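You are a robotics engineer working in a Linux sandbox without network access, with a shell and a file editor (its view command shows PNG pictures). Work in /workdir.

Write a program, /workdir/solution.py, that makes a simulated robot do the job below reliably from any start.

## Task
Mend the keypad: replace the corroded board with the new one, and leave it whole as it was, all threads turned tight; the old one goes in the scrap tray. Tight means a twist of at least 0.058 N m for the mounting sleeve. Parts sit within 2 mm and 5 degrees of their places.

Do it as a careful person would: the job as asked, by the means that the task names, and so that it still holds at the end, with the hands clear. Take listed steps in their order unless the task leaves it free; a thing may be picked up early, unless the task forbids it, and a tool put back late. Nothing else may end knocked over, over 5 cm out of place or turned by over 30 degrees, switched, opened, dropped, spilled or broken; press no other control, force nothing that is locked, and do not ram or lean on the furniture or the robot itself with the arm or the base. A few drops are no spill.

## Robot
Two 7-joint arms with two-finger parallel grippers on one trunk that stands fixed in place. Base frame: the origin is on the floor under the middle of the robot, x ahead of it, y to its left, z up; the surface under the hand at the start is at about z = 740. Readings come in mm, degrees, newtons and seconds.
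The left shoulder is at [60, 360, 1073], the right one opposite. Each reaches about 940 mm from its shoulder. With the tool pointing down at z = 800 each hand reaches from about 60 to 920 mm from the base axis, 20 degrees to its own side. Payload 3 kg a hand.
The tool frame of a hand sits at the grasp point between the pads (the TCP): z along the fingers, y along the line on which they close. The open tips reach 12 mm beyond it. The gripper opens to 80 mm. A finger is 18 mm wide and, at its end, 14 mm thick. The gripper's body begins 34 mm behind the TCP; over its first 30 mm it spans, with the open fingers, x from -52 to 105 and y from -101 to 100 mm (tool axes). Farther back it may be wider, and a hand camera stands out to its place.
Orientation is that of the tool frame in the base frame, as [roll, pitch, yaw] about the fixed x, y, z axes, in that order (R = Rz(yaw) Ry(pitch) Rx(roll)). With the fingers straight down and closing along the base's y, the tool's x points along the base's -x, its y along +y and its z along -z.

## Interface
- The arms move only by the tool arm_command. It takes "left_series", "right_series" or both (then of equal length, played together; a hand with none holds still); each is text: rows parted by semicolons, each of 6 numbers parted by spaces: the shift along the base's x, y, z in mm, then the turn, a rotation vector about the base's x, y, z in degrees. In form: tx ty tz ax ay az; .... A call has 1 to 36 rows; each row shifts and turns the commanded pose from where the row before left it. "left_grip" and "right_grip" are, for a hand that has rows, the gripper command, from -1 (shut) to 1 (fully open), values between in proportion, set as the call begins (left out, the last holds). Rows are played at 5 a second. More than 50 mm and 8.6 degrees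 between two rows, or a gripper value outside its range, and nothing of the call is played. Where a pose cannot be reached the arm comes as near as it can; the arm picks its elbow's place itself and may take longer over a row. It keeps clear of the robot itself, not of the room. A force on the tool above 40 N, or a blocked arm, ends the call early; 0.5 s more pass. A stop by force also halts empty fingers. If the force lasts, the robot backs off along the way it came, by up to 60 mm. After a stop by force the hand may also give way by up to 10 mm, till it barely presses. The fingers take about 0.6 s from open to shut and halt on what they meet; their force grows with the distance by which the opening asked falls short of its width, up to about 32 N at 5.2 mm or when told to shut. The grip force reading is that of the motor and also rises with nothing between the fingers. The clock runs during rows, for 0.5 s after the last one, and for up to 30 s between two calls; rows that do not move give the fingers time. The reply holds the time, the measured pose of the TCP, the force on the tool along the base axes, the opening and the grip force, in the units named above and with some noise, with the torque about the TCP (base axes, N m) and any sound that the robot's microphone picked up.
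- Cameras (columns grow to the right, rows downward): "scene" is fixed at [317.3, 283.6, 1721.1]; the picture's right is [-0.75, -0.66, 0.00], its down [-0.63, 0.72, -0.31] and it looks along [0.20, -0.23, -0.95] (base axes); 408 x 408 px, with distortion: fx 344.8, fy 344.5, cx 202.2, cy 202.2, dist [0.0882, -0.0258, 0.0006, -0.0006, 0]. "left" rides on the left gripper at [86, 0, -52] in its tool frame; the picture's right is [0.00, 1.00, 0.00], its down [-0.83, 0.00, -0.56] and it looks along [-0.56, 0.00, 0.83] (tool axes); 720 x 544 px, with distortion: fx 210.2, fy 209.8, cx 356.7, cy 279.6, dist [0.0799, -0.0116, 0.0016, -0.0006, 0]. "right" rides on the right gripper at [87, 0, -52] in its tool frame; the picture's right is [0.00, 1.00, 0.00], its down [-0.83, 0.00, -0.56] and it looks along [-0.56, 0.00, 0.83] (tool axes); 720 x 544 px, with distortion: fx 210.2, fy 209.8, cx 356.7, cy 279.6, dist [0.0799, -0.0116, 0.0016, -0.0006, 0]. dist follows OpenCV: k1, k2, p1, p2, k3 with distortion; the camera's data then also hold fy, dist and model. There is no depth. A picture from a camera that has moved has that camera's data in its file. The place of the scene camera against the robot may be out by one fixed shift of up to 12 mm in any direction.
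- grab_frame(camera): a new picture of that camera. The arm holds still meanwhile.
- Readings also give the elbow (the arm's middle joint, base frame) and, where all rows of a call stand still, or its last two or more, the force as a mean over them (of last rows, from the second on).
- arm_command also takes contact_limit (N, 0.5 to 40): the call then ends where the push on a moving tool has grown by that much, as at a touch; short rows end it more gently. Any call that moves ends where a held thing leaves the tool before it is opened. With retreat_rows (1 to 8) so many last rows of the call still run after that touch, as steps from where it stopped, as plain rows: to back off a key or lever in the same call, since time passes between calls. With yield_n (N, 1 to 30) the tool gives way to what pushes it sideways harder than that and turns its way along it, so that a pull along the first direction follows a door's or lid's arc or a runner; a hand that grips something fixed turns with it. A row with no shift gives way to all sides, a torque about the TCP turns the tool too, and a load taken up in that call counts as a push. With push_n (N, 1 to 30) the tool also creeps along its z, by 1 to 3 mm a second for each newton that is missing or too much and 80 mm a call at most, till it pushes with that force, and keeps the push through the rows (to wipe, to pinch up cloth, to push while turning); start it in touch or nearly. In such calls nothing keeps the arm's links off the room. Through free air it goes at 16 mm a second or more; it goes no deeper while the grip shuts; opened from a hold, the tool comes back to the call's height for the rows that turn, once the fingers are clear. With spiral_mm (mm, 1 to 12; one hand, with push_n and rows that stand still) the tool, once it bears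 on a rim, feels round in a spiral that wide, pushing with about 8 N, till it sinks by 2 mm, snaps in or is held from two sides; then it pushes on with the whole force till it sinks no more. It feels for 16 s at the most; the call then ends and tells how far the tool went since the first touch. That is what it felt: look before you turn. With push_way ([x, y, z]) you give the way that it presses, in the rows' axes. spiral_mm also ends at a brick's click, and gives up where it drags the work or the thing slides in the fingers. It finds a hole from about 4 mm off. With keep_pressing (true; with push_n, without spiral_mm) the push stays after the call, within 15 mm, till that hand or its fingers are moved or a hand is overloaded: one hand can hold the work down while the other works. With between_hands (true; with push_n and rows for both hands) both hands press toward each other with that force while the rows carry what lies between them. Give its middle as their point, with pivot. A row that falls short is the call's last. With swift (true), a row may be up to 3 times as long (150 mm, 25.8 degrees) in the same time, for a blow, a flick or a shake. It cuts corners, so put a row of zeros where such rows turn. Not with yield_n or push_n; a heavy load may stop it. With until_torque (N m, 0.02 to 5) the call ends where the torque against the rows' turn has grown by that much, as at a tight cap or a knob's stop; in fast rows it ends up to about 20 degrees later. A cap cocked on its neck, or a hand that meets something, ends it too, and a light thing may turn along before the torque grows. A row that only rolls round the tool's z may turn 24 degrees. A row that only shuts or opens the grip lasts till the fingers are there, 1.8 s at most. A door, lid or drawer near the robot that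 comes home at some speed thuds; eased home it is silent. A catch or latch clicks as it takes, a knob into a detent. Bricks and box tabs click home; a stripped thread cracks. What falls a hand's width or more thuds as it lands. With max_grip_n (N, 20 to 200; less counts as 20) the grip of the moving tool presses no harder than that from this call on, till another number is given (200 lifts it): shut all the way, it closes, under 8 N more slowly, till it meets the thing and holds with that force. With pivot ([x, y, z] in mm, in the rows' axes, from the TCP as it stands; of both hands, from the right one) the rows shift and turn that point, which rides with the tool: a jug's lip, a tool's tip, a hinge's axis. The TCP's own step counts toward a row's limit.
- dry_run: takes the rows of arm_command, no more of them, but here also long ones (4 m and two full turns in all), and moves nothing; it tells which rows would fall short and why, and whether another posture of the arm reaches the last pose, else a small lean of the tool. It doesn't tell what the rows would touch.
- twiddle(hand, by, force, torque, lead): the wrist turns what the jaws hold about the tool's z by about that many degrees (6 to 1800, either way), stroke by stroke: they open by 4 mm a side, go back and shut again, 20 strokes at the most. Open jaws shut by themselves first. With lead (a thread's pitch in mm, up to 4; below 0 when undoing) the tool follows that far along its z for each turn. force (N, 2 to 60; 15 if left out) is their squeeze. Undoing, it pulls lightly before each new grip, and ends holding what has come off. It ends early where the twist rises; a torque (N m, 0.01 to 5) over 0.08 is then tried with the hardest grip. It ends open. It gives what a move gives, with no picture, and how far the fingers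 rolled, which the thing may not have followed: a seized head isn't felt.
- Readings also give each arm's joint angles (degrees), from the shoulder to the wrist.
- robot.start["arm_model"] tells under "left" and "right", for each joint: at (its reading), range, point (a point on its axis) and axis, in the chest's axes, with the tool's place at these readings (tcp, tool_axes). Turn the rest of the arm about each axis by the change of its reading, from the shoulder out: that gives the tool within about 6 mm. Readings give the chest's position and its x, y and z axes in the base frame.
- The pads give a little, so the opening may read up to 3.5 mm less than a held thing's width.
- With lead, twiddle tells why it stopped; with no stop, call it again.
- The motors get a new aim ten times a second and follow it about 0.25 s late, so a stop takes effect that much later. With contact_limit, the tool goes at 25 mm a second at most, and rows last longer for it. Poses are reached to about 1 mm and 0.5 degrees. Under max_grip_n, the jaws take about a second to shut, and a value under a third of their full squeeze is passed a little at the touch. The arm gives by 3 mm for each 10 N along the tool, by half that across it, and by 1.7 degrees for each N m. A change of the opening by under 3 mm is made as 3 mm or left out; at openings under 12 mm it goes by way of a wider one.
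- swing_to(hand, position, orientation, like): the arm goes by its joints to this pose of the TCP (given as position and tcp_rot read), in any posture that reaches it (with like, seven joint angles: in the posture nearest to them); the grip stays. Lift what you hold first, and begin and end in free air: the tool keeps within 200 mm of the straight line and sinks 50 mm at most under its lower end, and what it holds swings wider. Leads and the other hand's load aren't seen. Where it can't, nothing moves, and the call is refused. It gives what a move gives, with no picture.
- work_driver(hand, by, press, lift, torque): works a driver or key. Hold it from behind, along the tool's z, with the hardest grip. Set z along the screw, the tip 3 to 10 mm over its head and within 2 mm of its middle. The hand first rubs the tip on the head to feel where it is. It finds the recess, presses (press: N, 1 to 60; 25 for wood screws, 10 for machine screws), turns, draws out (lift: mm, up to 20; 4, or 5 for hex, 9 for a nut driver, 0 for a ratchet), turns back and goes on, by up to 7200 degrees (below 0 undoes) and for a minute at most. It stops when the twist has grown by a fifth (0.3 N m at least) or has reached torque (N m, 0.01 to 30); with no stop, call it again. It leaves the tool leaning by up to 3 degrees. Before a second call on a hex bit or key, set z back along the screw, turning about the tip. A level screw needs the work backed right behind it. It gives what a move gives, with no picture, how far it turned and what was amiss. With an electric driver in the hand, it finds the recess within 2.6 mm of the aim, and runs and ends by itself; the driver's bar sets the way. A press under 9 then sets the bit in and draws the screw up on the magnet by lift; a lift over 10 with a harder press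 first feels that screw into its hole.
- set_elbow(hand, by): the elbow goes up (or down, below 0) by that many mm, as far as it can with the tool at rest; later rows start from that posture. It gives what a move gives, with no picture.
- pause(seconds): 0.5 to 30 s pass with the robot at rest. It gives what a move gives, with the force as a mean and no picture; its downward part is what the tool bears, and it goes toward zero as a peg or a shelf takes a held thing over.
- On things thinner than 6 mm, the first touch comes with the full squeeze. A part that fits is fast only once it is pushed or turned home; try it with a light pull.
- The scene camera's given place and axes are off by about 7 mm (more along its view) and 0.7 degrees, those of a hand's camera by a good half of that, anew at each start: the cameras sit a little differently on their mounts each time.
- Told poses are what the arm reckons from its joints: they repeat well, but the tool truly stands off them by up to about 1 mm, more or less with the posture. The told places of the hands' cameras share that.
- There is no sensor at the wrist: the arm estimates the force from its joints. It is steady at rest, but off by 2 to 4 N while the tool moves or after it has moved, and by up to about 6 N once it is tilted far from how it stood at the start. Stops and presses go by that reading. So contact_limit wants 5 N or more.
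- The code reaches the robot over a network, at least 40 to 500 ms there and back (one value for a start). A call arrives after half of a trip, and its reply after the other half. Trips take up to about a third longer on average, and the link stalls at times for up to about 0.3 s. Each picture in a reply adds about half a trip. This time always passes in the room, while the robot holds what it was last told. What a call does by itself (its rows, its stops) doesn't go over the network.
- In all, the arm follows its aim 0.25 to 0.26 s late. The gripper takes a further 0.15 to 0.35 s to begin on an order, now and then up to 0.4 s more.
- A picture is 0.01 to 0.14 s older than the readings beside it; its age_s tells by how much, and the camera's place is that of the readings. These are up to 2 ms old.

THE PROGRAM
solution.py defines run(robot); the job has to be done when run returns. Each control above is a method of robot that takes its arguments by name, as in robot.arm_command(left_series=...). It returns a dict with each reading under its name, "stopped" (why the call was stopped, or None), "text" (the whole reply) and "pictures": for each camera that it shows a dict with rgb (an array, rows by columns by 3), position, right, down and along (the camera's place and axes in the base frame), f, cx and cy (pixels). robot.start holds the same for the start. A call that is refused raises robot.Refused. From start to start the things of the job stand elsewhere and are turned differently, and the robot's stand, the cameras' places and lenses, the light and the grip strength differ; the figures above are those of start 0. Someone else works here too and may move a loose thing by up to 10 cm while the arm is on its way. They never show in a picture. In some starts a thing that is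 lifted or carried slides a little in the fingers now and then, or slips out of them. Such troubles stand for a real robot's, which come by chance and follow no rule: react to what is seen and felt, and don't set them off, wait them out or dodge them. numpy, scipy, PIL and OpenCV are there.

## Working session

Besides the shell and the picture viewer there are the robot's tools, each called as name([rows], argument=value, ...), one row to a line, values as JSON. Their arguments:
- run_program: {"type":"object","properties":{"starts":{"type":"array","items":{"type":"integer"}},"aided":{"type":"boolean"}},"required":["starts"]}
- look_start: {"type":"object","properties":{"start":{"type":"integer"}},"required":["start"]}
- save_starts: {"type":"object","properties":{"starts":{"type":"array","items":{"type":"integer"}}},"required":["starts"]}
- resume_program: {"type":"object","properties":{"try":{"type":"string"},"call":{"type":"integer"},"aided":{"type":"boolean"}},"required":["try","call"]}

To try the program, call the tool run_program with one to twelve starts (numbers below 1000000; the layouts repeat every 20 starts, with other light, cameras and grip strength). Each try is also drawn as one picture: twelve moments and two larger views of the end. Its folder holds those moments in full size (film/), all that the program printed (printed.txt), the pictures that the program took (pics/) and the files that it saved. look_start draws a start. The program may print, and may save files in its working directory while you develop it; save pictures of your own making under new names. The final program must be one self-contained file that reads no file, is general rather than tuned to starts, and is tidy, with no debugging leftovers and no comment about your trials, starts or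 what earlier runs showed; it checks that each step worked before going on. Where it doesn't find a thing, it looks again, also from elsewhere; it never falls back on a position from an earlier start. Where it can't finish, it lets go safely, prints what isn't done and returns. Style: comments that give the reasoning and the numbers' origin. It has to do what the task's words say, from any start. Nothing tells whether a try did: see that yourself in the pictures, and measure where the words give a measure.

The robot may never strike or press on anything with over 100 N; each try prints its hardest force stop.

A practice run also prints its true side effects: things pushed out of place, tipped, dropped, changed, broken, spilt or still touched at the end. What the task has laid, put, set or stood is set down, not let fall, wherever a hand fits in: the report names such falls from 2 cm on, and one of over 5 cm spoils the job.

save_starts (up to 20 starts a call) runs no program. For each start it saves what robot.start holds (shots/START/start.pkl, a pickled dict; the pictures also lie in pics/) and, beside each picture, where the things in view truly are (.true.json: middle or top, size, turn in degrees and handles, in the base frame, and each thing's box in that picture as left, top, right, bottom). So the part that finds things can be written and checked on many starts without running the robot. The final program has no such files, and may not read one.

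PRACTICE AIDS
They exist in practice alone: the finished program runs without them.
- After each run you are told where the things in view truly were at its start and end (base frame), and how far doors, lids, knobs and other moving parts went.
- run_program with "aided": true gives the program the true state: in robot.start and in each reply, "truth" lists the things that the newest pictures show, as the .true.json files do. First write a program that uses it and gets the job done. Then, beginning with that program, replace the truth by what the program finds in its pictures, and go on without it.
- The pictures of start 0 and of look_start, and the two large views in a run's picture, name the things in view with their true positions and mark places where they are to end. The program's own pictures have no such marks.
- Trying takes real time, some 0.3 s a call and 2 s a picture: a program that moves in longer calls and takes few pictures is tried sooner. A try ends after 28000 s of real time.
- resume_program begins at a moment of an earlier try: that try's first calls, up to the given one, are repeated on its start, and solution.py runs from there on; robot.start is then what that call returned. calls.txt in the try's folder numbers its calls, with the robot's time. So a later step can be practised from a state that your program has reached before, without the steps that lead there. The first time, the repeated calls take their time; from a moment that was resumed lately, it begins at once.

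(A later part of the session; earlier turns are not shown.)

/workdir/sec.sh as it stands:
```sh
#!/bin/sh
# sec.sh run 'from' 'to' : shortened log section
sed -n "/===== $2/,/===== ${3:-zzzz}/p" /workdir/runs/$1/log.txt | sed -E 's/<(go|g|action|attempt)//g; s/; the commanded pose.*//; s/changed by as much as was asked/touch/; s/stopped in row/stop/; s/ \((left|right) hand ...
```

```bash
cd /workdir && for s in 0 2 12; do echo "--- $s"; W=200 ./sec.sh 012_start$s 'put back the retainer' | cut -c1-185 | head -42; done
```

```text
--- 0
===== put back the retainer 256
257 t397 move<travel<approach<fetch r r1  [643.5,29.0,827.4] y90.7 w 25.2 g 0.2 F [-1.1,-0.9,-1.0] M [0.11,0.01,0.09] 
258 t399 move<travel<approach<fetch r r7 {'grip': -0.28} [542.8,156.8,783.0] y90.1 w 29.1 g 0.1 F [-1.2,-0.8,0.8] M [-0.11,-0.07,0.0] 
259 look 52 approach<fetch r
   ## recognise retainer exp [546.23 132.82 739.88] y-0.10 t[-0.  0.] got [546.05 132.59 739.72] y-0.11 t[-0.  0.] q0.95 T([546.0,133.0,745.0],0.0,0)
260 t400 moverip<fetch r r1  [543.9,156.3,768.3] y90.1 w 29.1 g 0.0 F [-0.9,-1.0,1.0] M [0.0,0.0,0.05] 
261 t402 move<feelrip<fetch r r5 {'contact_limit': 7} [544.3,156.2,755.0] y90.1 w 29.1 g 0.1 F [-1.7,-0.5,1.9] M [-0.16,-0.09,0.08] 
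262 t403 shutrip<fetch r r1 {'max_grip_n': 200,'grip': -1.0} [544.2,156.2,755.0] y90.1 w 21.1 g 32.2 F [-1.3,0.3,0.8] M [-0.12,-0.1,0.09] 
263 t405 move<feel<fetch r r6 {'contact_limit': 15} [543.5,156.0,772.8] y90.1 w 21.1 g 31.5 F [0.3,-0.6,0.0] M [-0.02,0.02,-0.09] 
264 t406 move<fetch r r2  [543.6,156.0,799.2] y90.0 w 21.1 g 32.4 F [-1.6,0.0,-0.2] M [-0.08,-0.01,-0.04] 
265 look 53 check_hold<_check_hold<fetch r
   ## hold retainer was [-24.22  -2.   -15.28] y-90.00 t[0. 0.] now [-22.73  -1.84 -15.01] y-90.32 t[-0.1 -0. ] true-est [-0.9  0.2  0.6] yaw 0 tilt 0
266 t410 move<carry<insert r r14  [642.0,51.5,794.5] y90.5 w 21.1 g 31.6 F [-1.1,-0.8,-0.1] M [-0.04,-0.22,-0.06] 
267 look 54 check_hold<_check_hold<insert r
   ## hold retainer was [-22.73  -1.84 -15.01] y-90.32 t[-0.1 -0. ] now [-22.72  -1.85 -14.77] y-90.32 t[-0.4 -0.1] true-est [-0.4 -0.2  0.1] yaw -0 tilt 0
   ## track_panel True [644.58  99.64 739.6 ] y-0.12 t[ 0. -0.] q1.00
268 t411 move<settle<insert r r1  [641.3,51.2,783.7] y90.5 w 21.1 g 32.2 F [0.1,-0.8,0.4] M [0.09,0.23,-0.05] 
269 t412 move<settle<insert r r1  [641.7,52.4,783.2] y90.1 w 21.1 g 31.8 F [-0.6,-1.4,0.2] M [0.11,0.01,-0.06] 
270 t413 move<settle<insert r r1  [641.6,52.2,784.4] y90.1 w 21.1 g 32.3 F [-0.4,-0.6,0.2] M [-0.08,0.06,-0.06] 
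271 t415 move<feel<insert r r6 {'contact_limit': 6.0} [641.7,52.3,772.9] y90.1 w 21.1 g 32.7 F [-0.9,0.0,2.2] M [0.0,-0.13,-0.06] ["stop 6: touch
272 t416 move<clip r r1  [641.5,52.3,772.9] y90.2 w 21.1 g 32.5 F [0.8,1.4,2.6] M [0.05,-0.08,0.06] 
273 t417 move<clip r r1  [641.8,52.3,772.8] y90.1 w 21.1 g 31.9 F [-0.3,0.7,3.9] M [-0.03,-0.12,0.05] 
274 t418 move<clip r r1  [641.9,52.5,772.8] y90.1 w 21.1 g 31.6 F [-0.7,0.8,5.1] M [-0.11,-0.1,-0.05] 
275 t419 move<clip r r1  [641.8,52.3,772.7] y90.1 w 21.1 g 32.2 F [-2.0,0.2,7.2] M [-0.1,-0.06,-0.04] 
276 t419 move<clip r r1  [641.9,52.3,772.7] y90.1 w 21.1 g 31.9 F [-2.1,-0.3,8.8] M [-0.09,-0.02,-0.04] 
277 t420 move<clip r r1  [642.1,52.6,772.6] y90.1 w 21.1 g 31.9 F [-2.1,0.0,10.3] M [-0.14,0.01,-0.04] 
278 t421 move<clip r r1  [642.4,52.6,772.5] y90.1 w 21.1 g 31.7 F [-3.4,-0.7,11.8] M [-0.23,-0.04,-0.03] 
279 t422 move<clip r r1  [642.6,52.8,772.5] y90.1 w 21.1 g 32.2 F [-2.9,-0.4,11.6] M [-0.24,-0.03,-0.03] 
280 t423 move<clip r r1  [642.7,52.8,772.3] y90.1 w 21.1 g 31.8 F [-1.6,0.3,13.0] M [-0.27,-0.14,-0.03] 
281 t427 move<carry<put_aside r r17  [543.4,154.8,770.1] y90.7 w 21.1 g 31.9 F [-0.5,0.4,0.4] M [0.04,0.02,0.1] 
282 t428 open<let_go<put_aside r r1 {'grip': -0.27} [543.6,154.6,770.3] y90.7 w 29.1 g 0.1 F [-0.5,0.3,0.3] M [0.08,0.02,0.09] 
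283 t429 move<let_go<put_aside r r2  [543.9,154.7,798.5] y90.7 w 29.1 g 0.0 F [-0.8,0.7,0.8] M [-0.29,0.01,0.01] 
284 t430 move<travel<seek r r1  [542.9,154.6,827.7] y90.7 w 29.1 g 0.0 F [-1.7,0.0,0.5] M [0.1,-0.23,-0.01] 
285 t433 move<travel<seek r r12 {'grip': 1.0} [493.9,155.8,909.3] y-0.5 w 80.1 g 0.1 F [-0.6,0.4,-0.1] M [-0.31,0.03,-0.1] 
286 look 55 seek<put_aside r
   ## seek retainer [545.93 130.21 739.41] y0.12 t[-0.4  0.4] T([546.0,132.0,745.0],0.0,0)
287 t437 move<travel<approach<fetch r r14 {'grip': -0.28} [542.9,153.5,782.2] y90.0 w 28.6 g 0.1 F [-0.7,1.5,1.3] M [-0.12,-0.07,0.01] 
288 look 56 approach<fetch r
   ## recognise retainer exp [545.93 130.21 739.41] y0.12 t[-0.4  0.4] got [545.97 131.29 739.9 ] y0.24 t[-0.  0.] q0.90 T([546.0,132.0,745.0],0.0,0)
289 t439 moverip<fetch r r1  [543.0,154.3,768.5] y90.0 w 28.6 g 0.0 F [-1.3,-0.1,-0.7] M [0.01,-0.06,0.11] 
290 t441 move<feelrip<fetch r r5 {'contact_limit': 7} [543.6,154.4,755.2] y89.9 w 28.6 g 0.1 F [-0.5,-0.4,0.7] M [-0.06,-0.18,0.06] 
291 t442 shutrip<fetch r r1 {'max_grip_n': 200,'grip': -1.0} [543.5,154.4,755.1] y89.9 w 21.1 g 31.9 F [-0.5,-0.4,0.6] M [-0.07,-0.19,0.06] 
--- 2
===== put back the retainer 240
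241 t346 move<travel<approach<fetch r r1  [545.2,80.4,828.4] y-0.1 w 29.0 g 0.0 F [-1.3,2.1,0.7] M [-0.15,-0.16,0.03] 
242 t350 move<travel<approach<fetch r r14 {'grip': -0.28} [443.9,206.6,784.7] y90.5 w 29.0 g 0.0 F [-1.8,1.6,0.5] M [-0.1,-0.1,0.03] 
243 look 49 approach<fetch r
   ## recognise retainer exp [446.86 183.76 741.36] y0.37 t[-0.  0.] got [446.72 183.89 740.53] y0.40 t[-0. -0.] q0.93 T([446.0,183.0,745.0],0.0,0)
244 t351 moverip<fetch r r1  [444.5,206.3,768.7] y90.5 w 29.0 g 0.1 F [-2.5,1.2,0.9] M [-0.21,-0.48,0.0] 
245 t352 move<feelrip<fetch r r5 {'contact_limit': 7} [444.2,206.5,756.0] y90.5 w 29.0 g 0.0 F [-2.0,0.8,1.4] M [-0.31,-0.18,-0.04] 
246 t353 shutrip<fetch r r1 {'max_grip_n': 200,'grip': -1.0} [444.4,206.5,756.2] y90.4 w 21.1 g 41.3 F [-0.9,1.6,2.8] M [-0.33,-0.06,0.13] 
247 t355 move<feel<fetch r r6 {'contact_limit': 15} [444.1,206.1,773.6] y90.5 w 21.1 g 40.7 F [-1.3,1.0,-0.9] M [-0.3,-0.19,0.01] 
248 t356 move<fetch r r2  [444.0,206.4,800.6] y90.5 w 21.1 g 40.7 F [-2.1,1.4,0.7] M [-0.34,-0.22,-0.11] 
249 look 50 check_hold<_check_hold<fetch r
   ## hold retainer was [-24.22  -2.   -15.68] y-90.00 t[0. 0.] now [-23.6   -1.67 -14.69] y-90.30 t[ 0.5 -0.4] true-est [-1.5  0.6 -1. ] yaw -0 tilt 0
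250 t360 move<carry<insert r r15  [544.4,102.6,794.4] y90.5 w 21.1 g 40.9 F [0.0,0.4,1.2] M [-0.01,0.09,0.08] 
251 look 51 check_hold<_check_hold<insert r
   ## hold retainer was [-23.6   -1.67 -14.69] y-90.30 t[ 0.5 -0.4] now [-23.75  -1.83 -14.66] y-90.25 t[ 0.1 -0.2] true-est [-1.6  0.2 -0.7] yaw -0 tilt 0
   ## track_panel True [546.19 150.7  741.05] y0.04 t[0. 0.] q1.00
252 t361 move<settle<insert r r1  [543.8,102.5,785.5] y90.5 w 21.1 g 41.4 F [-1.5,1.5,1.3] M [-0.32,-0.14,-0.03] 
253 t363 move<feel<insert r r6 {'contact_limit': 6.0} [543.4,102.9,774.1] y90.5 w 21.1 g 40.7 F [-1.2,0.4,1.3] M [-0.07,-0.13,-0.12] ["stop 6: touch
254 t364 move<clip r r1  [543.5,103.0,774.1] y90.5 w 21.1 g 41.4 F [-1.2,0.4,3.1] M [-0.07,-0.11,-0.11] 
255 t364 move<clip r r1  [543.5,103.2,774.0] y90.5 w 21.1 g 41.4 F [-1.3,0.1,5.0] M [-0.08,-0.1,-0.11] 
256 t365 move<clip r r1  [543.5,103.3,773.9] y90.4 w 21.1 g 40.5 F [-2.9,-0.9,7.5] M [-0.06,-0.04,-0.13] 
257 t366 move<clip r r1  [543.5,103.4,773.8] y90.4 w 21.1 g 41.1 F [-3.4,-1.7,9.8] M [-0.15,0.0,-0.2] 
258 t367 move<clip r r1  [543.5,103.4,773.7] y90.5 w 21.1 g 41.2 F [-3.2,0.0,9.9] M [-0.11,-0.01,-0.11] 
259 t368 move<clip r r1  [543.3,103.3,773.7] y90.5 w 21.1 g 41.1 F [-5.1,-1.2,12.0] M [-0.1,-0.02,-0.22] 
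260 t368 move<clip r r1  [543.3,103.3,773.5] y90.5 w 21.1 g 41.1 F [-2.4,0.2,11.8] M [-0.13,-0.02,-0.11] 
261 t369 move<clip r r1  [543.3,103.4,773.2] y90.5 w 21.1 g 40.9 F [-3.2,-0.5,14.2] M [-0.18,-0.01,-0.14] 
262 t370 move<clip r r1  [543.3,103.4,773.2] y90.5 w 21.1 g 41.4 F [-4.2,-1.6,16.7] M [-0.15,-0.03,-0.11] 
263 t374 move<carry<put_aside r r17  [443.5,205.9,772.6] y90.5 w 21.1 g 41.0 F [0.3,0.2,1.4] M [-0.11,-0.08,-0.08] 
264 t375 open<let_go<put_aside r r1 {'grip': -0.27} [443.7,205.8,772.7] y90.5 w 29.0 g 0.0 F [0.4,0.2,1.5] M [-0.12,-0.07,-0.08] 
265 t376 move<let_go<put_aside r r2  [443.7,205.5,800.4] y90.5 w 29.0 g 0.0 F [-1.2,0.9,-0.2] M [-0.34,-0.07,0.05] 
266 t377 move<travel<seek r r1  [443.4,205.5,828.8] y90.5 w 29.0 g 0.0 F [-0.9,0.3,1.0] M [-0.19,-0.05,0.14] 
267 t380 move<travel<seek r r12 {'grip': 1.0} [393.3,208.0,910.6] y-0.5 w 79.9 g 0.1 F [-0.6,2.3,-0.5] M [-0.25,-0.17,-0.03] 
268 look 52 seek<put_aside r
   ## seek retainer [447.95 181.41 740.68] y0.98 t[-0.7 -0.2] T([447.0,181.0,745.0],1.0,0)
269 t384 move<travel<approach<fetch r r14 {'grip': -0.28} [444.1,203.6,783.9] y91.0 w 29.0 g 0.0 F [-2.0,-0.7,0.4] M [0.04,-0.09,0.11] 
270 look 53 approach<fetch r
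   ## recognise retainer exp [447.95 181.41 740.68] y0.98 t[-0.7 -0.2] got [447.57 182.57 740.7 ] y0.68 t[-0. -0.] q0.91 T([447.0,181.0,745.0],1.0,0)
271 t385 moverip<fetch r r1  [445.1,204.9,768.8] y91.0 w 29.0 g 0.1 F [-1.2,0.2,1.0] M [-0.03,-0.24,0.01] 
272 t386 move<feelrip<fetch r r5 {'contact_limit': 7} [445.2,204.7,755.9] y91.0 w 29.0 g 0.1 F [-1.4,0.5,0.9] M [-0.3,-0.35,0.12] 
273 t388 shutrip<fetch r r1 {'max_grip_n': 200,'grip': -1.0} [445.3,204.7,756.2] y91.0 w 21.1 g 41.0 F [-1.3,0.4,0.3] M [-0.18,-0.21,0.18] 
274 t389 move<feel<fetch r r6 {'contact_limit': 15} [444.8,204.8,773.3] y91.0 w 21.1 g 41.3 F [-2.4,1.1,0.5] M [-0.2,-0.29,-0.22] 
275 t390 move<fetch r r2  [444.8,204.4,800.8] y90.9 w 21.1 g 41.0 F [-1.3,1.2,0.8] M [-0.2,-0.12,0.08] 
--- 12
===== put back the retainer 225
226 t351 move<travel<approach<fetch r r1  [545.7,-169.6,828.6] y-0.2 w 29.0 g 0.1 F [0.4,0.0,0.4] M [0.1,0.09,-0.14] 
227 t355 move<travel<approach<fetch r r14 {'grip': -0.28} [447.6,-42.9,782.8] y90.2 w 29.0 g 0.1 F [0.4,0.2,-0.2] M [0.08,0.01,-0.03] 
228 look 45 approach<fetch r
   ## recognise retainer exp [449.55 -65.61 740.02] y-0.01 t[-0. -0.] got None q0.01 T([438.0,-95.0,745.0],2.0,0)
229 t356 move<travel<seek r r2  [448.0,-43.1,827.7] y90.1 w 29.0 g 0.0 F [-0.5,0.0,1.1] M [0.12,-0.06,-0.15] 
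230 t359 move<travel<seek r r12 {'grip': 1.0} [398.4,-65.7,909.1] y-0.2 w 80.0 g 0.0 F [-0.2,1.7,0.6] M [-0.1,-0.12,-0.09] 
231 look 46 seek<approach<fetch r
   ## seek retainer [438.95 -94.66 739.68] y2.02 t[0.  0.8] T([438.0,-95.0,745.0],2.0,0)
232 t364 move<travel<approach<fetch r r14 {'grip': -0.28} [436.1,-70.9,782.1] y92.0 w 29.2 g 0.1 F [-1.2,2.2,2.0] M [-0.08,-0.04,-0.05] 
233 look 47 approach<fetch r
   ## recognise retainer exp [438.95 -94.66 739.68] y2.02 t[0.  0.8] got [438.31 -93.81 740.37] y2.21 t[0. 0.] q0.87 T([438.0,-95.0,745.0],2.0,0)
234 t365 moverip<fetch r r1  [436.1,-70.7,767.9] y92.0 w 29.2 g 0.0 F [-1.3,1.9,1.2] M [0.03,-0.05,-0.14] 
235 t366 move<feelrip<fetch r r5 {'contact_limit': 7} [436.0,-71.1,755.6] y92.0 w 29.2 g 0.1 F [-0.5,1.4,1.2] M [-0.02,-0.05,-0.09] 
236 t368 shutrip<fetch r r1 {'max_grip_n': 200,'grip': -1.0} [435.9,-71.1,755.6] y92.0 w 21.0 g 43.7 F [-0.7,1.3,1.5] M [0.01,-0.08,-0.04] 
237 t370 move<feel<fetch r r6 {'contact_limit': 15} [435.6,-70.8,773.0] y92.0 w 21.0 g 44.0 F [-0.7,2.0,-0.7] M [-0.17,0.0,-0.12] 
238 t371 move<fetch r r2  [436.1,-71.1,799.6] y92.0 w 21.0 g 44.1 F [-0.4,0.9,0.3] M [-0.01,0.03,-0.19] 
239 look 48 check_hold<_check_hold<fetch r
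   ## hold retainer was [-24.01  -2.   -15.24] y-90.00 t[0. 0.] now [-23.54  -1.88 -15.01] y-90.50 t[ 0.2 -0.2] true-est [-1.7 -0.4  0.3] yaw 0 tilt 0
240 t374 move<carry<insert r r14  [545.4,-147.8,794.2] y90.5 w 21.0 g 43.7 F [-1.1,0.5,0.8] M [0.07,-0.14,-0.07] 
241 look 49 check_hold<_check_hold<insert r
   ## hold retainer was [-23.54  -1.88 -15.01] y-90.50 t[ 0.2 -0.2] now [-23.57  -1.85 -14.82] y-90.39 t[ 0.1 -0.4] true-est [-1.9  0.3 -0.6] yaw -0 tilt 0
   ## track_panel True [546.42 -98.64 740.25] y-0.00 t[ 0. -0.] q1.00
242 t376 move<settle<insert r r1  [544.1,-147.2,785.1] y90.5 w 21.0 g 43.7 F [-0.5,1.0,1.6] M [0.06,-0.07,-0.04] 
243 t376 move<settle<insert r r1  [544.4,-146.0,785.1] y90.5 w 21.0 g 43.7 F [-0.7,1.6,0.7] M [-0.01,-0.06,-0.14] 
244 t378 move<feel<insert r r6 {'contact_limit': 6.0} [544.0,-145.8,773.5] y90.5 w 21.0 g 43.6 F [-2.0,-0.8,2.0] M [0.25,-0.21,-0.04] ["stop 6: touch
245 t379 move<clip r r1  [544.0,-145.8,773.4] y90.5 w 21.0 g 44.4 F [-4.4,-0.4,3.6] M [0.26,-0.17,-0.03] 
246 t380 move<clip r r1  [544.0,-145.8,773.3] y90.5 w 21.0 g 43.6 F [-5.4,-0.8,6.4] M [0.24,-0.14,-0.06] 
247 t381 move<clip r r1  [544.0,-145.8,773.2] y90.5 w 21.0 g 43.9 F [-6.0,-1.1,8.8] M [0.21,-0.14,-0.05] 
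248 t382 move<clip r r1  [544.0,-145.7,773.0] y90.5 w 21.0 g 43.7 F [-6.7,-1.0,10.5] M [0.19,-0.13,-0.12] 
249 t383 move<clip r r1  [543.8,-145.7,772.8] y90.5 w 21.0 g 43.7 F [-7.8,-1.4,12.8] M [0.17,-0.11,-0.08] 
250 t384 move<clip r r1  [543.8,-145.6,772.7] y90.5 w 21.0 g 43.8 F [-7.9,-1.3,14.0] M [0.09,-0.13,-0.07] 
251 t384 move<clip r r1  [543.5,-145.8,772.0] y90.5 w 21.0 g 44.7 F [-7.7,-1.6,14.1] M [0.22,-0.07,-0.11] ['heard: snap']
252 t385 move<clip r r1  [543.5,-145.8,772.0] y90.5 w 21.0 g 44.1 F [-8.7,-2.6,18.0] M [0.22,-0.06,-0.09] 
253 t386 move<clip r r1  [543.6,-145.8,772.0] y90.5 w 21.0 g 43.9 F [-10.0,-3.6,22.1] M [0.28,-0.05,-0.12] 
254 t387 move<clip r r1  [543.5,-145.8,772.0] y90.5 w 21.0 g 44.1 F [-9.3,-3.1,22.6] M [0.28,-0.01,-0.14] 
255 t391 move<carry<put_aside r r17  [447.3,-42.2,772.7] y90.3 w 21.0 g 43.8 F [-0.6,-1.5,1.5] M [0.2,-0.09,-0.16] 
256 t392 move<feel<put_aside r r12 {'contact_limit': 6.0} [447.3,-42.2,772.2] y90.3 w 21.0 g 44.1 F [0.5,1.1,-0.9] M [0.02,0.02,-0.09] ["stop 3: touch
257 t394 open<let_go<put_aside r r1 {'grip': -0.28} [447.2,-42.0,772.3] y90.3 w 29.0 g 0.2 F [0.3,1.4,-0.1] M [-0.04,0.04,-0.11] 
258 t395 move<let_go<put_aside r r2  [447.5,-42.2,799.9] y90.3 w 29.0 g 0.1 F [1.0,1.1,-0.1] M [0.04,0.13,-0.22] 
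259 t396 move<travel<seek r r1  [447.6,-42.0,827.9] y90.3 w 29.0 g 0.0 F [0.0,1.4,-0.6] M [-0.07,-0.15,-0.11] 
260 t399 move<travel<seek r r12 {'grip': 1.0} [396.1,-41.3,909.5] y-0.6 w 79.8 g 0.0 F [-0.4,0.1,-0.4] M [0.2,-0.04,-0.07] 
```

```bash
cd /workdir && for s in 0 1 2 3 5 12; do echo "--- $s"; W=300 ./sec.sh 012_start$s 'find the panel' | grep -B1 heard | sed -E "s/,\('L'.*//; s/M \[[^]]*\]//" | cut -c1-170 | head -24; done
```

```text
--- 0
200 t311 move<unclip<fetch r r1  [642.7,52.2,771.7] y90.2 w 21.1 g 32.2 F [3.8,3.4,-6.1]  [('L',[645.5,146.6,781.1],[-12.9,13.9,26.7])]
201 t312 move<unclip<fetch r r1  [642.8,51.9,777.4] y90.2 w 21.3 g 32.7 F [-0.7,1.9,-0.3]  ['heard: pop'
--
307 t459 move<clip r r1  [642.5,52.4,772.3] y89.5 w 21.1 g 32.1 F [-1.5,-1.2,10.3]  
308 t460 move<clip r r1  [642.2,52.3,771.5] y89.6 w 21.3 g 31.6 F [-3.1,-0.2,11.0]  ['heard: snap']
--
328 t491 move<feel<insert r r6 {'contact_limit': 6.0} [641.6,51.9,775.8] y90.2 w 21.1 g 31.7 F [2.1,4.9,-6.1]  ["stop 6: touch
329 t509 insert<mount r r5 {'push_n': 6,'spiral_mm': 3,'push_way': [0,0,-1]} [642.4,51.7,774.7] y92.4 w 21.3 g 32.1 F [-2.0,0.6,0.6]  ['the right tool went since the firs
--
438 t649 move<clip r r1  [642.4,52.3,771.8] y89.6 w 21.3 g 31.8 F [-2.2,-2.6,13.5]  
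439 t650 move<clip r r1  [642.1,52.1,771.6] y89.6 w 21.3 g 32.2 F [-0.7,-0.3,13.2]  ['heard: snap']
--- 1
180 t295 move<feelrip<unclip r r5 {'contact_limit': 7} [591.3,3.5,772.8] y90.6 w 28.8 g 0.1 F [2.3,0.6,1.4]  [('L',[594.8,96.4,780.8],[-12.4,15.1,25.5])]
181 t296 shutrip<unclip<fetch r r1 {'max_grip_n': 200,'grip': -1.0} [592.5,2.6,772.2] y90.5 w 21.1 g 37.7 F [5.6,1.5,-0.1]  ['heard: pop'
--
377 t588 move<clip r r1  [592.3,2.8,772.4] y89.5 w 21.1 g 37.9 F [0.6,-2.0,11.1]  
378 t589 move<clip r r1  [592.2,2.7,771.6] y89.5 w 21.1 g 37.8 F [0.1,-2.2,13.0]  ['heard: snap']
--
439 t685 move<clip r r1  [592.4,1.8,772.3] y90.0 w 21.0 g 37.7 F [-3.4,-3.1,14.1]  
440 t690 move<carry<put_aside r r18  [487.9,105.8,771.0] y90.0 w 21.0 g 38.0 F [3.5,-1.5,0.4]  ['heard: pop']
--- 2
184 t269 move<unclip<fetch r r1  [543.1,103.2,774.2] y89.9 w 20.7 g 41.1 F [4.1,4.6,-6.5]  [('L',[546.7,198.1,781.2],[-8.5,11.5,27.4])]
185 t270 move<unclip<fetch r r1  [543.1,103.1,779.9] y89.9 w 20.7 g 41.6 F [1.0,3.2,0.1]  ['heard: pop'
--- 3
202 t347 move<feelrip<unclip r r5 {'contact_limit': 7} [641.9,52.5,773.2] y90.3 w 29.1 g 0.0 F [-1.4,-0.2,2.3]  [('L',[646.1,148.0,781.1],[-9.0,11.8,27.5])]
203 t348 shutrip<unclip<fetch r r1 {'max_grip_n': 200,'grip': -1.0} [642.9,52.3,774.0] y90.3 w 20.7 g 38.8 F [1.9,2.1,-0.3]  ['heard: pop'
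--- 5
215 t316 move<unclip<fetch r r1  [643.2,-45.4,772.2] y90.3 w 21.0 g 40.7 F [4.9,3.6,-10.3]  [('L',[645.5,47.3,780.9],[-12.3,14.0,27.2])]
216 t317 move<unclip<fetch r r1  [642.4,-45.4,779.5] y90.3 w 21.0 g 41.4 F [-1.7,1.0,-0.7]  ['heard: pop'
--- 12
165 t263 move<unclip<fetch r r1  [543.5,-145.7,772.3] y90.0 w 21.0 g 43.7 F [-1.3,1.4,-5.4]  [('L',[546.1,-53.2,782.0],[-9.0,13.3,26.7])]
166 t264 move<unclip<fetch r r1  [544.1,-145.6,776.0] y90.0 w 21.0 g 43.7 F [-4.1,-1.4,-2.4]  ['heard: pop'
--
250 t384 move<clip r r1  [543.8,-145.6,772.7] y90.5 w 21.0 g 43.8 F [-7.9,-1.3,14.0]  
251 t384 move<clip r r1  [543.5,-145.8,772.0] y90.5 w 21.0 g 44.7 F [-7.7,-1.6,14.1]  ['heard: snap']
```

```bash
cd /workdir && for s in 0 1 3 5 2; do echo "--- $s"; W=300 ./sec.sh 012_start$s 'take off the right' 'take off the back' | grep -E "##|Mishap|set_down|put_aside" | grep -v "reserve" | sed -E "s/M \[[^]]*\]//" | cut -c1-190 | head -30; done
```

```text
--- 0
   ## recognise right sleeve exp [644.77 -32.68 768.92] y0.05 t[ 0. -0.] got [644.89 -32.75 769.11] y-1.50 t[ 0. -0.] q0.85 T([645.0,-32.0,784.0],0.0,0)
   ## hold right sleeve was [  0.    0.  -20.5] y-0.00 t[0. 0.] now [  0.    0.  -20.5] y-0.00 t[0. 0.] true-est [-0.8  1.  -0.2] yaw 25 tilt 0
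70 t117 move<carry<put_aside r r22  [551.9,30.9,785.2] y0.2 w 15.9 g 32.1 F [-1.7,-0.1,0.4]  
71 t120 move<feel<put_aside r r12 {'contact_limit': 6.0} [551.6,30.3,760.6] y0.3 w 15.9 g 31.6 F [0.5,-1.3,0.2]  ["stop 11: touch
72 t121 open<let_go<put_aside r r1 {'grip': -0.4} [551.6,30.3,760.6] y-0.2 w 23.9 g 0.0 F [0.1,-1.5,-0.4]  
73 t122 move<let_go<put_aside r r2  [551.7,30.2,788.3] y-0.2 w 23.9 g 0.0 F [-1.5,-1.2,-0.8]  
76 look 14 seek<put_aside r
   ## seek right sleeve [550.98  29.1  740.46] y26.96 t[ 0.7 -0.2] T([553.0,30.0,755.0],204.0,0)
   ## recognise right sleeve exp [550.98  29.1  740.46] y26.96 t[ 0.7 -0.2] got [551.53  28.91 740.55] y26.00 t[0. 0.] q0.88 T([553.0,30.0,755.0],204.0,0)
   ## hold right sleeve was [  0.35   0.   -20.35] y-0.00 t[0. 0.] now [  0.72   0.01 -20.31] y0.06 t[-0.7 -0.1] true-est [1.5 0.7 0. ] yaw 0 tilt 0
85 t137 move<carry<set_down r r7  [551.5,29.8,775.3] y0.3 w 13.8 g 32.1 F [-1.4,0.4,-1.0]  
86 look 17 check_hold<_check_hold<set_down r
   ## hold right sleeve was [  0.72   0.01 -20.31] y0.06 t[-0.7 -0.1] now [  0.63  -0.02 -20.07] y0.08 t[-1.1 -0.1] true-est [ 1.6  1.  -1.2] yaw -0 tilt 1
87 t138 move<set_down r r1  [552.0,30.2,766.4] y-0.1 w 13.8 g 32.4 F [-2.0,-0.8,-0.2]  
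88 t140 move<feel<set_down r r5 {'contact_limit': 6.0} [552.2,30.4,760.9] y-0.1 w 13.8 g 31.8 F [-0.8,-2.0,1.5]  ["stop 4: touch
89 t141 open<let_go<set_down r r1 {'grip': -0.45} [552.2,30.4,761.0] y-0.1 w 21.8 g 0.2 F [-0.9,-2.2,1.2]  
90 t142 move<let_go<set_down r r2  [551.9,30.0,789.1] y-0.1 w 21.8 g 0.1 F [-0.9,-1.1,-1.7]  
   ## recognise right sleeve exp [553.06  29.48 739.44] y0.06 t[0. 0.] got [553.88  29.54 739.6 ] y2.62 t[0. 0.] q0.90 T([554.0,30.0,755.0],180.0,0)
   ## recognise left sleeve exp [644.56 211.32 768.94] y0.05 t[ 0. -0.] got [647.11 211.99 769.08] y-1.96 t[ 0. -0.] q0.85 T([645.0,212.0,784.0],0.0,0)
   ## hold left sleeve was [  0.    0.  -20.5] y-0.00 t[0. 0.] now [  0.    0.  -20.5] y-0.00 t[0. 0.] true-est [ 0.1 -0.6 -0.4] yaw -27 tilt 0
139 t230 move<carry<put_aside l r14  [551.9,248.6,784.9] y0.1 w 16.1 g 32.3 F [-0.7,0.7,0.3]  
140 t232 move<feel<put_aside l r12 {'contact_limit': 6.0} [552.3,248.4,760.8] y0.2 w 16.1 g 32.2 F [-0.7,0.3,0.5]  ["stop 11: touch
141 t234 open<let_go<put_aside l r1 {'grip': -0.4} [552.2,248.4,760.8] y-0.4 w 23.9 g 0.0 F [-1.8,0.7,-0.7]  
142 t235 move<let_go<put_aside l r2  [552.1,248.6,788.8] y-0.3 w 23.9 g 0.0 F [0.2,-0.1,-1.2]  
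145 look 22 seek<put_aside l
   ## seek left sleeve [552.86 249.3  739.52] y21.09 t[ 1.9 -0.5] T([552.0,249.0,755.0],-87.0,0)
   ## recognise left sleeve exp [552.86 249.3  739.52] y21.09 t[ 1.9 -0.5] got [553.99 249.36 739.64] y32.34 t[0. 0.] q0.94 T([552.0,249.0,755.0],-87.0,0)
   ## recognise left sleeve exp [553.99 249.36 739.64] y32.34 t[0. 0.] got [553.55 248.84 739.8 ] y33.00 t[ 0. -0.] q0.84 T([552.0,249.0,755.0],-87.0,0)
   ## hold left sleeve was [ -0.25   0.   -20.79] y60.00 t[0. 0.] now [ -1.     0.02 -19.43] y60.01 t[-0.1 -0.3] true-est [-0.6 -0.6 -0.7] yaw 0 tilt 0
157 t253 move<carry<set_down l r7  [552.7,248.9,775.1] y-0.5 w 13.8 g 31.7 F [-0.7,1.0,0.8]  
--- 1
   ## recognise right sleeve exp [594.73 -82.63 769.17] y0.26 t[-0.  0.] got [594.86 -82.68 769.33] y-2.76 t[ 0. -0.] q0.86 T([595.0,-82.0,784.0],0.0,0)
   ## hold right sleeve was [  0.    0.  -20.5] y-0.00 t[0. 0.] now [ -2.16   0.08 -21.54] y-0.18 t[-0.4 -0.2] true-est [ 0.5  0.4 -0.5] yaw -12 tilt 0
70 t122 move<carry<set_down r r22  [504.3,-20.5,777.5] y0.4 w 15.0 g 37.4 F [3.3,-1.3,0.3]  
71 look 14 check_hold<_check_hold<set_down r
   ## hold right sleeve was [ -2.16   0.08 -21.54] y-0.18 t[-0.4 -0.2] now [ -2.46   0.36 -21.29] y-0.43 t[-1.  -0.6] true-est [ 1.3 -0.1 -0.2] yaw -11 tilt 0
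72 t123 move<set_down r r1  [504.9,-20.2,768.1] y-0.1 w 15.0 g 38.1 F [1.2,-0.5,-0.9]  
73 t125 move<feel<set_down r r5 {'contact_limit': 6.0} [504.4,-20.6,761.7] y-0.1 w 14.0 g 37.4 F [2.1,-2.2,-1.3]  ["stop 4: touch
74 t126 open<let_go<set_down r r1 {'grip': -0.45} [504.4,-20.6,761.7] y0.4 w 22.0 g 0.0 F [2.6,-2.2,-1.1]  
75 t127 move<let_go<set_down r r2  [504.6,-20.5,789.7] y0.4 w 22.0 g 0.0 F [2.5,0.3,0.1]  
   ## recognise right sleeve exp [501.82 -20.96 739.64] y-0.18 t[ 0. -0.] got [502.31 -21.29 739.85] y3.49 t[0. 0.] q0.90 T([503.0,-21.0,755.0],241.0,0)
   ## recognise left sleeve exp [593.63 161.37 769.13] y0.26 t[-0.  0.] got [596.17 162.22 769.27] y3.20 t[ 0. -0.] q0.83 T([595.0,162.0,784.0],0.0,0)
   ## hold left sleeve was [  0.    0.  -20.5] y-0.00 t[0. 0.] now [  0.    0.  -20.5] y-0.00 t[0. 0.] true-est [ 0.7 -0.8 -0.3] yaw 28 tilt 0
124 t216 move<carry<put_aside l r12  [500.6,198.1,785.7] y0.2 w 16.0 g 37.7 F [-1.6,-1.3,-1.6]  
125 t219 move<feel<put_aside l r12 {'contact_limit': 6.0} [500.7,198.0,760.7] y0.2 w 16.0 g 38.3 F [-1.4,-0.4,-0.9]  ["stop 11: touch
126 t220 open<let_go<put_aside l r1 {'grip': -0.4} [500.7,197.9,760.7] y0.2 w 23.9 g 0.1 F [-1.4,0.1,-0.7]  
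127 t222 move<let_go<put_aside l r2  [500.5,198.4,788.8] y0.2 w 23.9 g 0.0 F [-0.7,0.0,-3.3]  
130 look 19 seek<put_aside l
   ## seek left sleeve [501.83 198.53 740.52] y15.47 t[ 1.5 -1. ] T([502.0,198.0,755.0],-32.0,0)
   ## recognise left sleeve exp [501.83 198.53 740.52] y15.47 t[ 1.5 -1. ] got [501.89 198.28 740.64] y25.67 t[0. 0.] q0.92 T([502.0,198.0,755.0],-32.0,0)
   ## recognise left sleeve exp [501.89 198.28 740.64] y25.67 t[0. 0.] got [501.79 198.17 740.7 ] y29.54 t[-0.  0.] q0.90 T([502.0,198.0,755.0],-32.0,0)
   ## hold left sleeve was [  0.01   0.   -20.71] y-0.00 t[0. 0.] now [ -0.58  -0.06 -20.37] y0.05 t[-1. -0.] true-est [ 0.8 -0.2 -0.8] yaw 0 tilt 0
141 t239 move<carry<set_down l r7  [502.0,198.4,776.5] y0.5 w 13.9 g 38.0 F [0.0,-0.6,-1.0]  
142 look 23 check_hold<_check_hold<set_down l
   ## hold left sleeve was [ -0.58  -0.06 -20.37] y0.05 t[-1. -0.] now [ -0.77  -0.08 -20.19] y0.06 t[-1.2  0.1] true-est [ 0.6 -0.9 -2.3] yaw 0 tilt 1
143 t240 move<set_down l r1  [502.1,198.1,766.6] y0.0 w 13.9 g 38.4 F [-1.0,0.1,-0.8]  
144 t242 move<feel<set_down l r5 {'contact_limit': 6.0} [501.6,198.2,761.3] y0.0 w 13.9 g 37.6 F [-0.9,-1.2,-0.2]  ["stop 4: touch
145 t243 open<let_go<set_down l r1 {'grip': -0.45} [501.8,198.3,761.3] y0.0 w 21.8 g 0.1 F [0.7,-0.8,-0.7]  
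146 t244 move<let_go<set_down l r2  [501.9,198.6,789.3] y0.0 w 21.8 g 0.1 F [0.2,-0.5,-3.1]  
   ## recognise left sleeve exp [501.18 198.73 739.61] y0.05 t[0. 0.] got [502.53 198.64 739.81] y1.02 t[ 0. -0.] q0.94 T([502.0,198.0,755.0],-60.0,0)
--- 3
   ## recognise right sleeve exp [645.55 -32.9  770.38] y0.17 t[-0. -0.] got [645.98 -32.66 770.26] y-3.40 t[-0.  0.] q0.90 T([645.0,-32.0,784.0],0.0,0)
   ## hold right sleeve was [  0.    0.  -20.5] y-0.00 t[0. 0.] now [ -2.08   0.15 -20.81] y-0.05 t[-0.1 -0.1] true-est [ 0.7  1.  -1.3] yaw -20 tilt 0
74 t134 move<carry<set_down r r22  [554.9,29.6,777.6] y0.1 w 15.8 g 38.8 F [0.2,1.2,0.3]  
75 look 16 check_hold<_check_hold<set_down r
   ## hold right sleeve was [ -2.08   0.15 -20.81] y-0.05 t[-0.1 -0.1] now [ -2.08   0.15 -20.81] y-0.05 t[-0.1 -0.1] true-est [ 0.3  1.2 -1.8] yaw -20 tilt 0
76 t137 move<carry<put_aside r r5  [555.0,29.7,787.2] y0.1 w 15.8 g 38.8 F [-1.2,1.7,0.4]  
77 t140 move<feel<put_aside r r12 {'contact_limit': 6.0} [554.7,29.4,762.4] y0.1 w 15.8 g 38.5 F [-0.2,0.4,0.3]  ["stop 11: touch
78 t141 open<let_go<put_aside r r1 {'grip': -0.41} [554.7,29.5,762.4] y-0.2 w 23.8 g 0.0 F [0.3,0.7,0.5]  
79 t143 move<let_go<put_aside r r2  [554.9,29.6,790.1] y-0.2 w 23.8 g 0.1 F [-0.5,-1.0,-0.5]  
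82 look 17 seek<put_aside r
   ## seek right sleeve [555.13  28.55 740.5 ] y46.32 t[ 1.6 -0.1] T([554.0,29.0,755.0],219.0,0)
   ## recognise right sleeve exp [555.13  28.55 740.5 ] y46.32 t[ 1.6 -0.1] got [555.13  28.52 740.62] y41.09 t[ 0. -0.] q0.96 T([554.0,29.0,755.0],219.0,0)
   ## hold right sleeve was [  0.2    0.   -20.79] y60.00 t[0. 0.] now [ -1.08  -0.01 -20.23] y60.00 t[0.6 0.1] true-est [ 0.4  0.7 -0.7] yaw 0 tilt 1
91 t159 move<carry<set_down r r6  [553.4,29.4,777.6] y-0.4 w 13.9 g 39.0 F [-0.4,0.4,-0.4]  
92 look 20 check_hold<_check_hold<set_down r
   ## hold right sleeve was [ -1.08  -0.01 -20.23] y60.00 t[0.6 0.1] now [ -1.8   -0.14 -19.58] y59.97 t[-0.2  0.1] true-est [ 0.5  0.7 -2. ] yaw 0 tilt 0
93 t161 move<set_down r r1  [554.7,30.0,767.9] y0.1 w 13.9 g 39.4 F [0.1,0.4,0.9]  
94 t163 move<feel<set_down r r5 {'contact_limit': 6.0} [555.2,29.9,761.5] y0.0 w 13.9 g 38.7 F [-0.6,-0.8,3.2]  ["stop 5: touch
95 t164 open<let_go<set_down r r1 {'grip': -0.45} [554.7,29.7,761.5] y0.1 w 21.9 g 0.1 F [0.0,-0.4,-0.1]  
96 t165 move<let_go<set_down r r2  [554.2,29.4,789.3] y0.1 w 21.9 g 0.0 F [0.4,0.5,-0.9]  
   ## recognise right sleeve exp [554.21  28.78 740.87] y60.00 t[0. 0.] got [554.41  28.6  740.94] y58.91 t[0. 0.] q0.95 T([554.0,29.0,755.0],240.0,0)
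   ## recognise left sleeve exp [644.83 211.1  770.47] y0.17 t[-0. -0.] got [644.35 212.08 770.51] y0.95 t[0. 0.] q0.90 T([645.0,212.0,784.0],0.0,0)
   ## hold left sleeve was [  0.    0.  -20.5] y-0.00 t[0. 0.] now [  0.    0.  -20.5] y-0.00 t[0. 0.] true-est [-0.5  0.2 -2.7] yaw 28 tilt 0
145 t257 move<carry<put_aside l r12  [552.1,248.6,787.2] y0.4 w 16.0 g 38.9 F [-0.1,0.4,-0.2]  
146 t260 move<feel<put_aside l r12 {'contact_limit': 6.0} [552.6,248.9,763.0] y-0.1 w 16.0 g 39.0 F [0.0,-0.3,-0.2]  ["stop 10: touch
147 t262 open<let_go<put_aside l r1 {'grip': -0.4} [552.6,248.9,763.0] y-0.1 w 23.9 g 0.0 F [0.0,-0.3,0.1]  
148 t263 move<let_go<put_aside l r2  [552.3,248.6,790.9] y-0.1 w 23.9 g 0.0 F [-1.1,-0.7,-1.0]  
151 look 25 seek<put_aside l
   ## seek left sleeve [551.35 249.03 741.59] y44.85 t[0.5 1.1] T([552.0,249.0,755.0],-32.0,0)
   ## recognise left sleeve exp [551.35 249.03 741.59] y44.85 t[0.5 1.1] got [551.67 249.45 741.53] y28.53 t[-0.  0.] q0.89 T([552.0,249.0,755.0],-32.0,0)
--- 5
   ## recognise right sleeve exp [ 644.52 -131.84  769.27] y0.01 t[-0.  0.] got [ 644.33 -131.78  769.45] y-1.53 t[0. 0.] q0.87 T([645.0,-132.0,784.0],0.0,0)
   ## hold right sleeve was [  0.    0.  -20.5] y-0.00 t[0. 0.] now [  0.    0.  -20.5] y-0.00 t[0. 0.] true-est [ 0.3  0.2 -1.3] yaw -20 tilt 0
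70 t112 move<carry<put_aside r r22  [552.6,-69.5,785.3] y0.2 w 15.8 g 40.5 F [1.1,-1.2,2.3]  
71 t114 move<feel<put_aside r r12 {'contact_limit': 6.0} [552.6,-69.7,761.5] y0.2 w 15.8 g 41.1 F [1.6,-0.1,2.9]  ["stop 10: touch
72 t116 open<let_go<put_aside r r1 {'grip': -0.41} [552.6,-69.7,761.4] y0.2 w 23.8 g 0.1 F [1.4,-0.2,3.0]  
73 t117 move<let_go<put_aside r r2  [552.4,-70.0,789.8] y0.2 w 23.8 g 0.1 F [0.7,-0.1,-0.3]  
76 look 14 seek<put_aside r
   ## seek right sleeve [550.43 -70.44 740.93] y-14.75 t[0.4 0.9] T([552.0,-70.0,755.0],220.0,0)
   ## recognise right sleeve exp [550.43 -70.44 740.93] y-14.75 t[0.4 0.9] got [550.38 -69.57 740.96] y-20.07 t[-0.  0.] q0.88 T([552.0,-70.0,755.0],220.0,0)
   ## hold right sleeve was [  0.33   0.   -20.24] y-0.00 t[0. 0.] now [  0.06   0.1  -20.22] y-0.01 t[-0.7 -0.1] true-est [ 2.1  0.  -0.5] yaw -0 tilt 0
85 t130 move<carry<set_down r r6  [553.1,-70.1,776.2] y-0.1 w 13.8 g 41.4 F [-0.5,-0.4,3.0]  
86 look 17 check_hold<_check_hold<set_down r
   ## hold right sleeve was [  0.06   0.1  -20.22] y-0.01 t[-0.7 -0.1] now [ -0.02   0.09 -20.08] y-0.06 t[-0.9 -0.2] true-est [ 1.8 -0.  -1.1] yaw 0 tilt 1
87 t131 move<set_down r r1  [553.1,-70.0,767.0] y-0.1 w 13.8 g 40.3 F [-0.1,-0.9,2.7]  
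88 t133 move<feel<set_down r r5 {'contact_limit': 6.0} [552.9,-69.9,761.1] y-0.1 w 13.8 g 41.5 F [-0.2,-0.8,4.0]  ["stop 5: touch
89 t134 open<let_go<set_down r r1 {'grip': -0.45} [552.8,-69.9,761.0] y-0.1 w 21.8 g 0.1 F [0.2,-0.4,2.4]  
90 t135 move<let_go<set_down r r2  [552.9,-69.8,789.3] y-0.1 w 21.8 g 0.1 F [0.3,1.2,0.0]  
   ## recognise right sleeve exp [552.02 -69.84 739.73] y-0.01 t[ 0. -0.] got [553.15 -69.85 739.94] y-1.35 t[ 0. -0.] q0.90 T([554.0,-70.0,755.0],240.0,0)
   ## recognise left sleeve exp [644.47 112.16 769.21] y0.01 t[-0.  0.] got [646.55 111.85 769.32] y-0.28 t[0. 0.] q0.88 T([645.0,112.0,784.0],0.0,0)
   ## hold left sleeve was [  0.    0.  -20.5] y-0.00 t[0. 0.] now [ -0.11  -0.03 -19.82] y-0.08 t[-0.3 -0. ] true-est [ 0.1 -0.3 -0.9] yaw -20 tilt 0
139 t215 move<carry<set_down l r15  [552.2,150.8,775.6] y0.3 w 15.6 g 40.4 F [-1.7,0.0,-1.8]  
140 look 22 check_hold<_check_hold<set_down l
   ## hold left sleeve was [ -0.11  -0.03 -19.82] y-0.08 t[-0.3 -0. ] now [  0.67   1.18 -25.85] y-0.33 t[-0.4 -0. ] true-est [-0.7 -0.6  5.3] yaw -19 tilt 0
141 t216 move<set_down l r1  [551.2,149.5,772.8] y0.3 w 15.6 g 40.6 F [-1.1,-0.1,-1.7]  
142 t218 move<feel<set_down l r5 {'contact_limit': 6.0} [551.2,149.4,760.5] y0.2 w 15.6 g 41.2 F [-2.7,0.9,2.7]  
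143 t220 move<carry<put_aside l r7  [550.9,149.7,790.7] y0.2 w 15.6 g 40.9 F [-1.1,-1.7,-2.9]  
144 t223 move<feel<put_aside l r12 {'contact_limit': 6.0} [551.2,149.6,760.1] y0.2 w 15.6 g 41.2 F [-2.0,-0.4,-1.6]  ["stop 12: touch
145 t224 open<let_go<put_aside l r1 {'grip': -0.41} [551.2,149.6,760.1] y-0.2 w 23.6 g 0.1 F [-2.2,-0.6,-1.5]  
146 t225 move<let_go<put_aside l r2  [551.1,149.5,787.9] y-0.2 w 23.6 g 0.1 F [-2.0,-2.7,-2.9]  
149 look 23 seek<put_aside l
--- 2
   ## recognise right sleeve exp [545.49  18.09 770.66] y0.18 t[-0. -0.] got [546.01  18.43 770.6 ] y1.33 t[ 0. -0.] q0.85 T([545.0,18.0,784.0],0.0,0)
   ## hold right sleeve was [  0.    0.  -20.5] y-0.00 t[0. 0.] now [ -0.36  -0.16 -20.77] y-0.09 t[-0.9 -0.1] true-est [ 0.4  1.3 -2.5] yaw 19 tilt 0
70 t111 move<carry<set_down r r15  [451.6,80.6,778.6] y0.2 w 15.7 g 40.9 F [-1.6,1.6,0.5]  
71 look 14 check_hold<_check_hold<set_down r
   ## hold right sleeve was [ -0.36  -0.16 -20.77] y-0.09 t[-0.9 -0.1] now [ -0.52  -0.24 -20.64] y-0.00 t[-1.1 -0.1] true-est [ 1.7  0.4 -1.9] yaw 19 tilt 1
72 t112 move<set_down r r1  [452.6,80.2,768.7] y-0.3 w 15.7 g 41.0 F [-0.4,2.4,1.8]  
73 t114 move<feel<set_down r r5 {'contact_limit': 6.0} [453.4,80.9,763.2] y-0.3 w 15.7 g 40.8 F [-0.2,1.1,1.3]  ["stop 5: touch
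74 t116 open<let_go<set_down r r1 {'grip': -0.41} [453.5,81.0,763.3] y-0.3 w 23.8 g 0.0 F [-0.5,1.0,1.6]  
75 t116 move<let_go<set_down r r2  [452.9,80.4,790.8] y-0.3 w 23.8 g 0.1 F [-2.3,2.0,1.4]  
   ## recognise right sleeve exp [454.14  79.94 741.16] y-0.09 t[ 0. -0.] got [450.78  79.59 745.48] y0.10 t[0. 0.] q0.71 T([455.0,80.0,755.0],258.0,0)
77 t118 open<let_go<put_aside r r1 {'grip': -0.2} [452.9,80.4,791.0] y-0.3 w 31.7 g 0.0 F [-2.3,2.1,1.5]  
78 t119 move<let_go<put_aside r r2  [453.4,80.7,818.6] y-0.3 w 31.7 g 0.1 F [-1.4,1.3,0.4]  
   ## recognise right sleeve exp [450.78  79.59 745.48] y0.10 t[0. 0.] got [450.5   80.12 745.43] y7.21 t[ 0. -0.] q0.67 T([455.0,80.0,755.0],258.0,0)
   ## hold right sleeve was [ -0.18   0.   -20.67] y-0.00 t[0. 0.] now [  0.08   0.63 -21.25] y-0.06 t[-0. -0.] true-est [ 3.6 -0.7 -5.2] yaw -1 tilt 0
87 t128 move<carry<set_down r r4  [451.4,80.1,778.0] y0.2 w 13.3 g 40.8 F [-1.8,0.4,0.2]  
88 look 18 check_hold<_check_hold<set_down r
   ## hold right sleeve was [  0.08   0.63 -21.25] y-0.06 t[-0. -0.] now [  2.98   0.15 -23.73] y-0.14 t[-1.5 -0.1] true-est [ 1.4  0.5 -2.3] yaw -2 tilt 0
89 t129 move<set_down r r1  [449.5,80.1,771.9] y0.1 w 13.3 g 41.5 F [-2.0,0.7,0.8]  
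90 t131 move<feel<set_down r r5 {'contact_limit': 6.0} [449.8,80.9,766.5] y0.1 w 13.3 g 40.8 F [-2.4,0.6,1.9]  ["stop 4: touch
91 t132 open<let_go<set_down r r1 {'grip': -0.47} [449.4,80.6,766.4] y0.1 w 21.2 g 0.1 F [-2.9,1.0,2.0]  
92 t133 move<let_go<set_down r r2  [449.5,80.2,794.0] y0.1 w 21.2 g 0.1 F [-2.7,1.1,1.4]  
   ## recognise right sleeve exp [453.71  80.17 741.16] y-0.06 t[ 0. -0.] got [454.67  79.8  741.2 ] y-0.76 t[ 0. -0.] q0.98 T([454.0,80.0,755.0],238.0,0)
   ## recognise left sleeve exp [544.71 262.09 770.74] y0.18 t[-0. -0.] got [546.15 262.4  770.7 ] y1.44 t[ 0. -0.] q0.89 T([545.0,262.0,784.0],0.0,0)
   ## hold left sleeve was [  0.    0.  -20.5] y-0.00 t[0. 0.] now [  0.37   0.03 -21.97] y0.13 t[0.7 0.3] true-est [ 0.4 -0.4 -1.2] yaw -0 tilt 1
141 t213 move<carry<set_down l r12  [451.2,299.2,779.5] y0.0 w 13.9 g 41.1 F [0.2,1.3,0.1]  
142 look 23 check_hold<_check_hold<set_down l
   ## hold left sleeve was [  0.37   0.03 -21.97] y0.13 t[0.7 0.3] now [ -0.1   -0.02 -21.48] y0.22 t[0.2 0.2] true-est [-0.1  0.1 -2. ] yaw -0 tilt 0
143 t214 move<set_down l r1  [451.3,299.1,770.1] y0.1 w 13.9 g 40.7 F [-0.7,1.2,-0.3]  
144 t216 move<feel<set_down l r5 {'contact_limit': 6.0} [452.1,299.4,763.2] y0.0 w 13.9 g 41.2 F [-0.7,1.7,-0.3]  ["stop 5: touch
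145 t218 open<let_go<set_down l r1 {'grip': -0.45} [452.1,299.4,763.0] y0.0 w 22.0 g 0.1 F [-0.8,1.8,0.0]  
```

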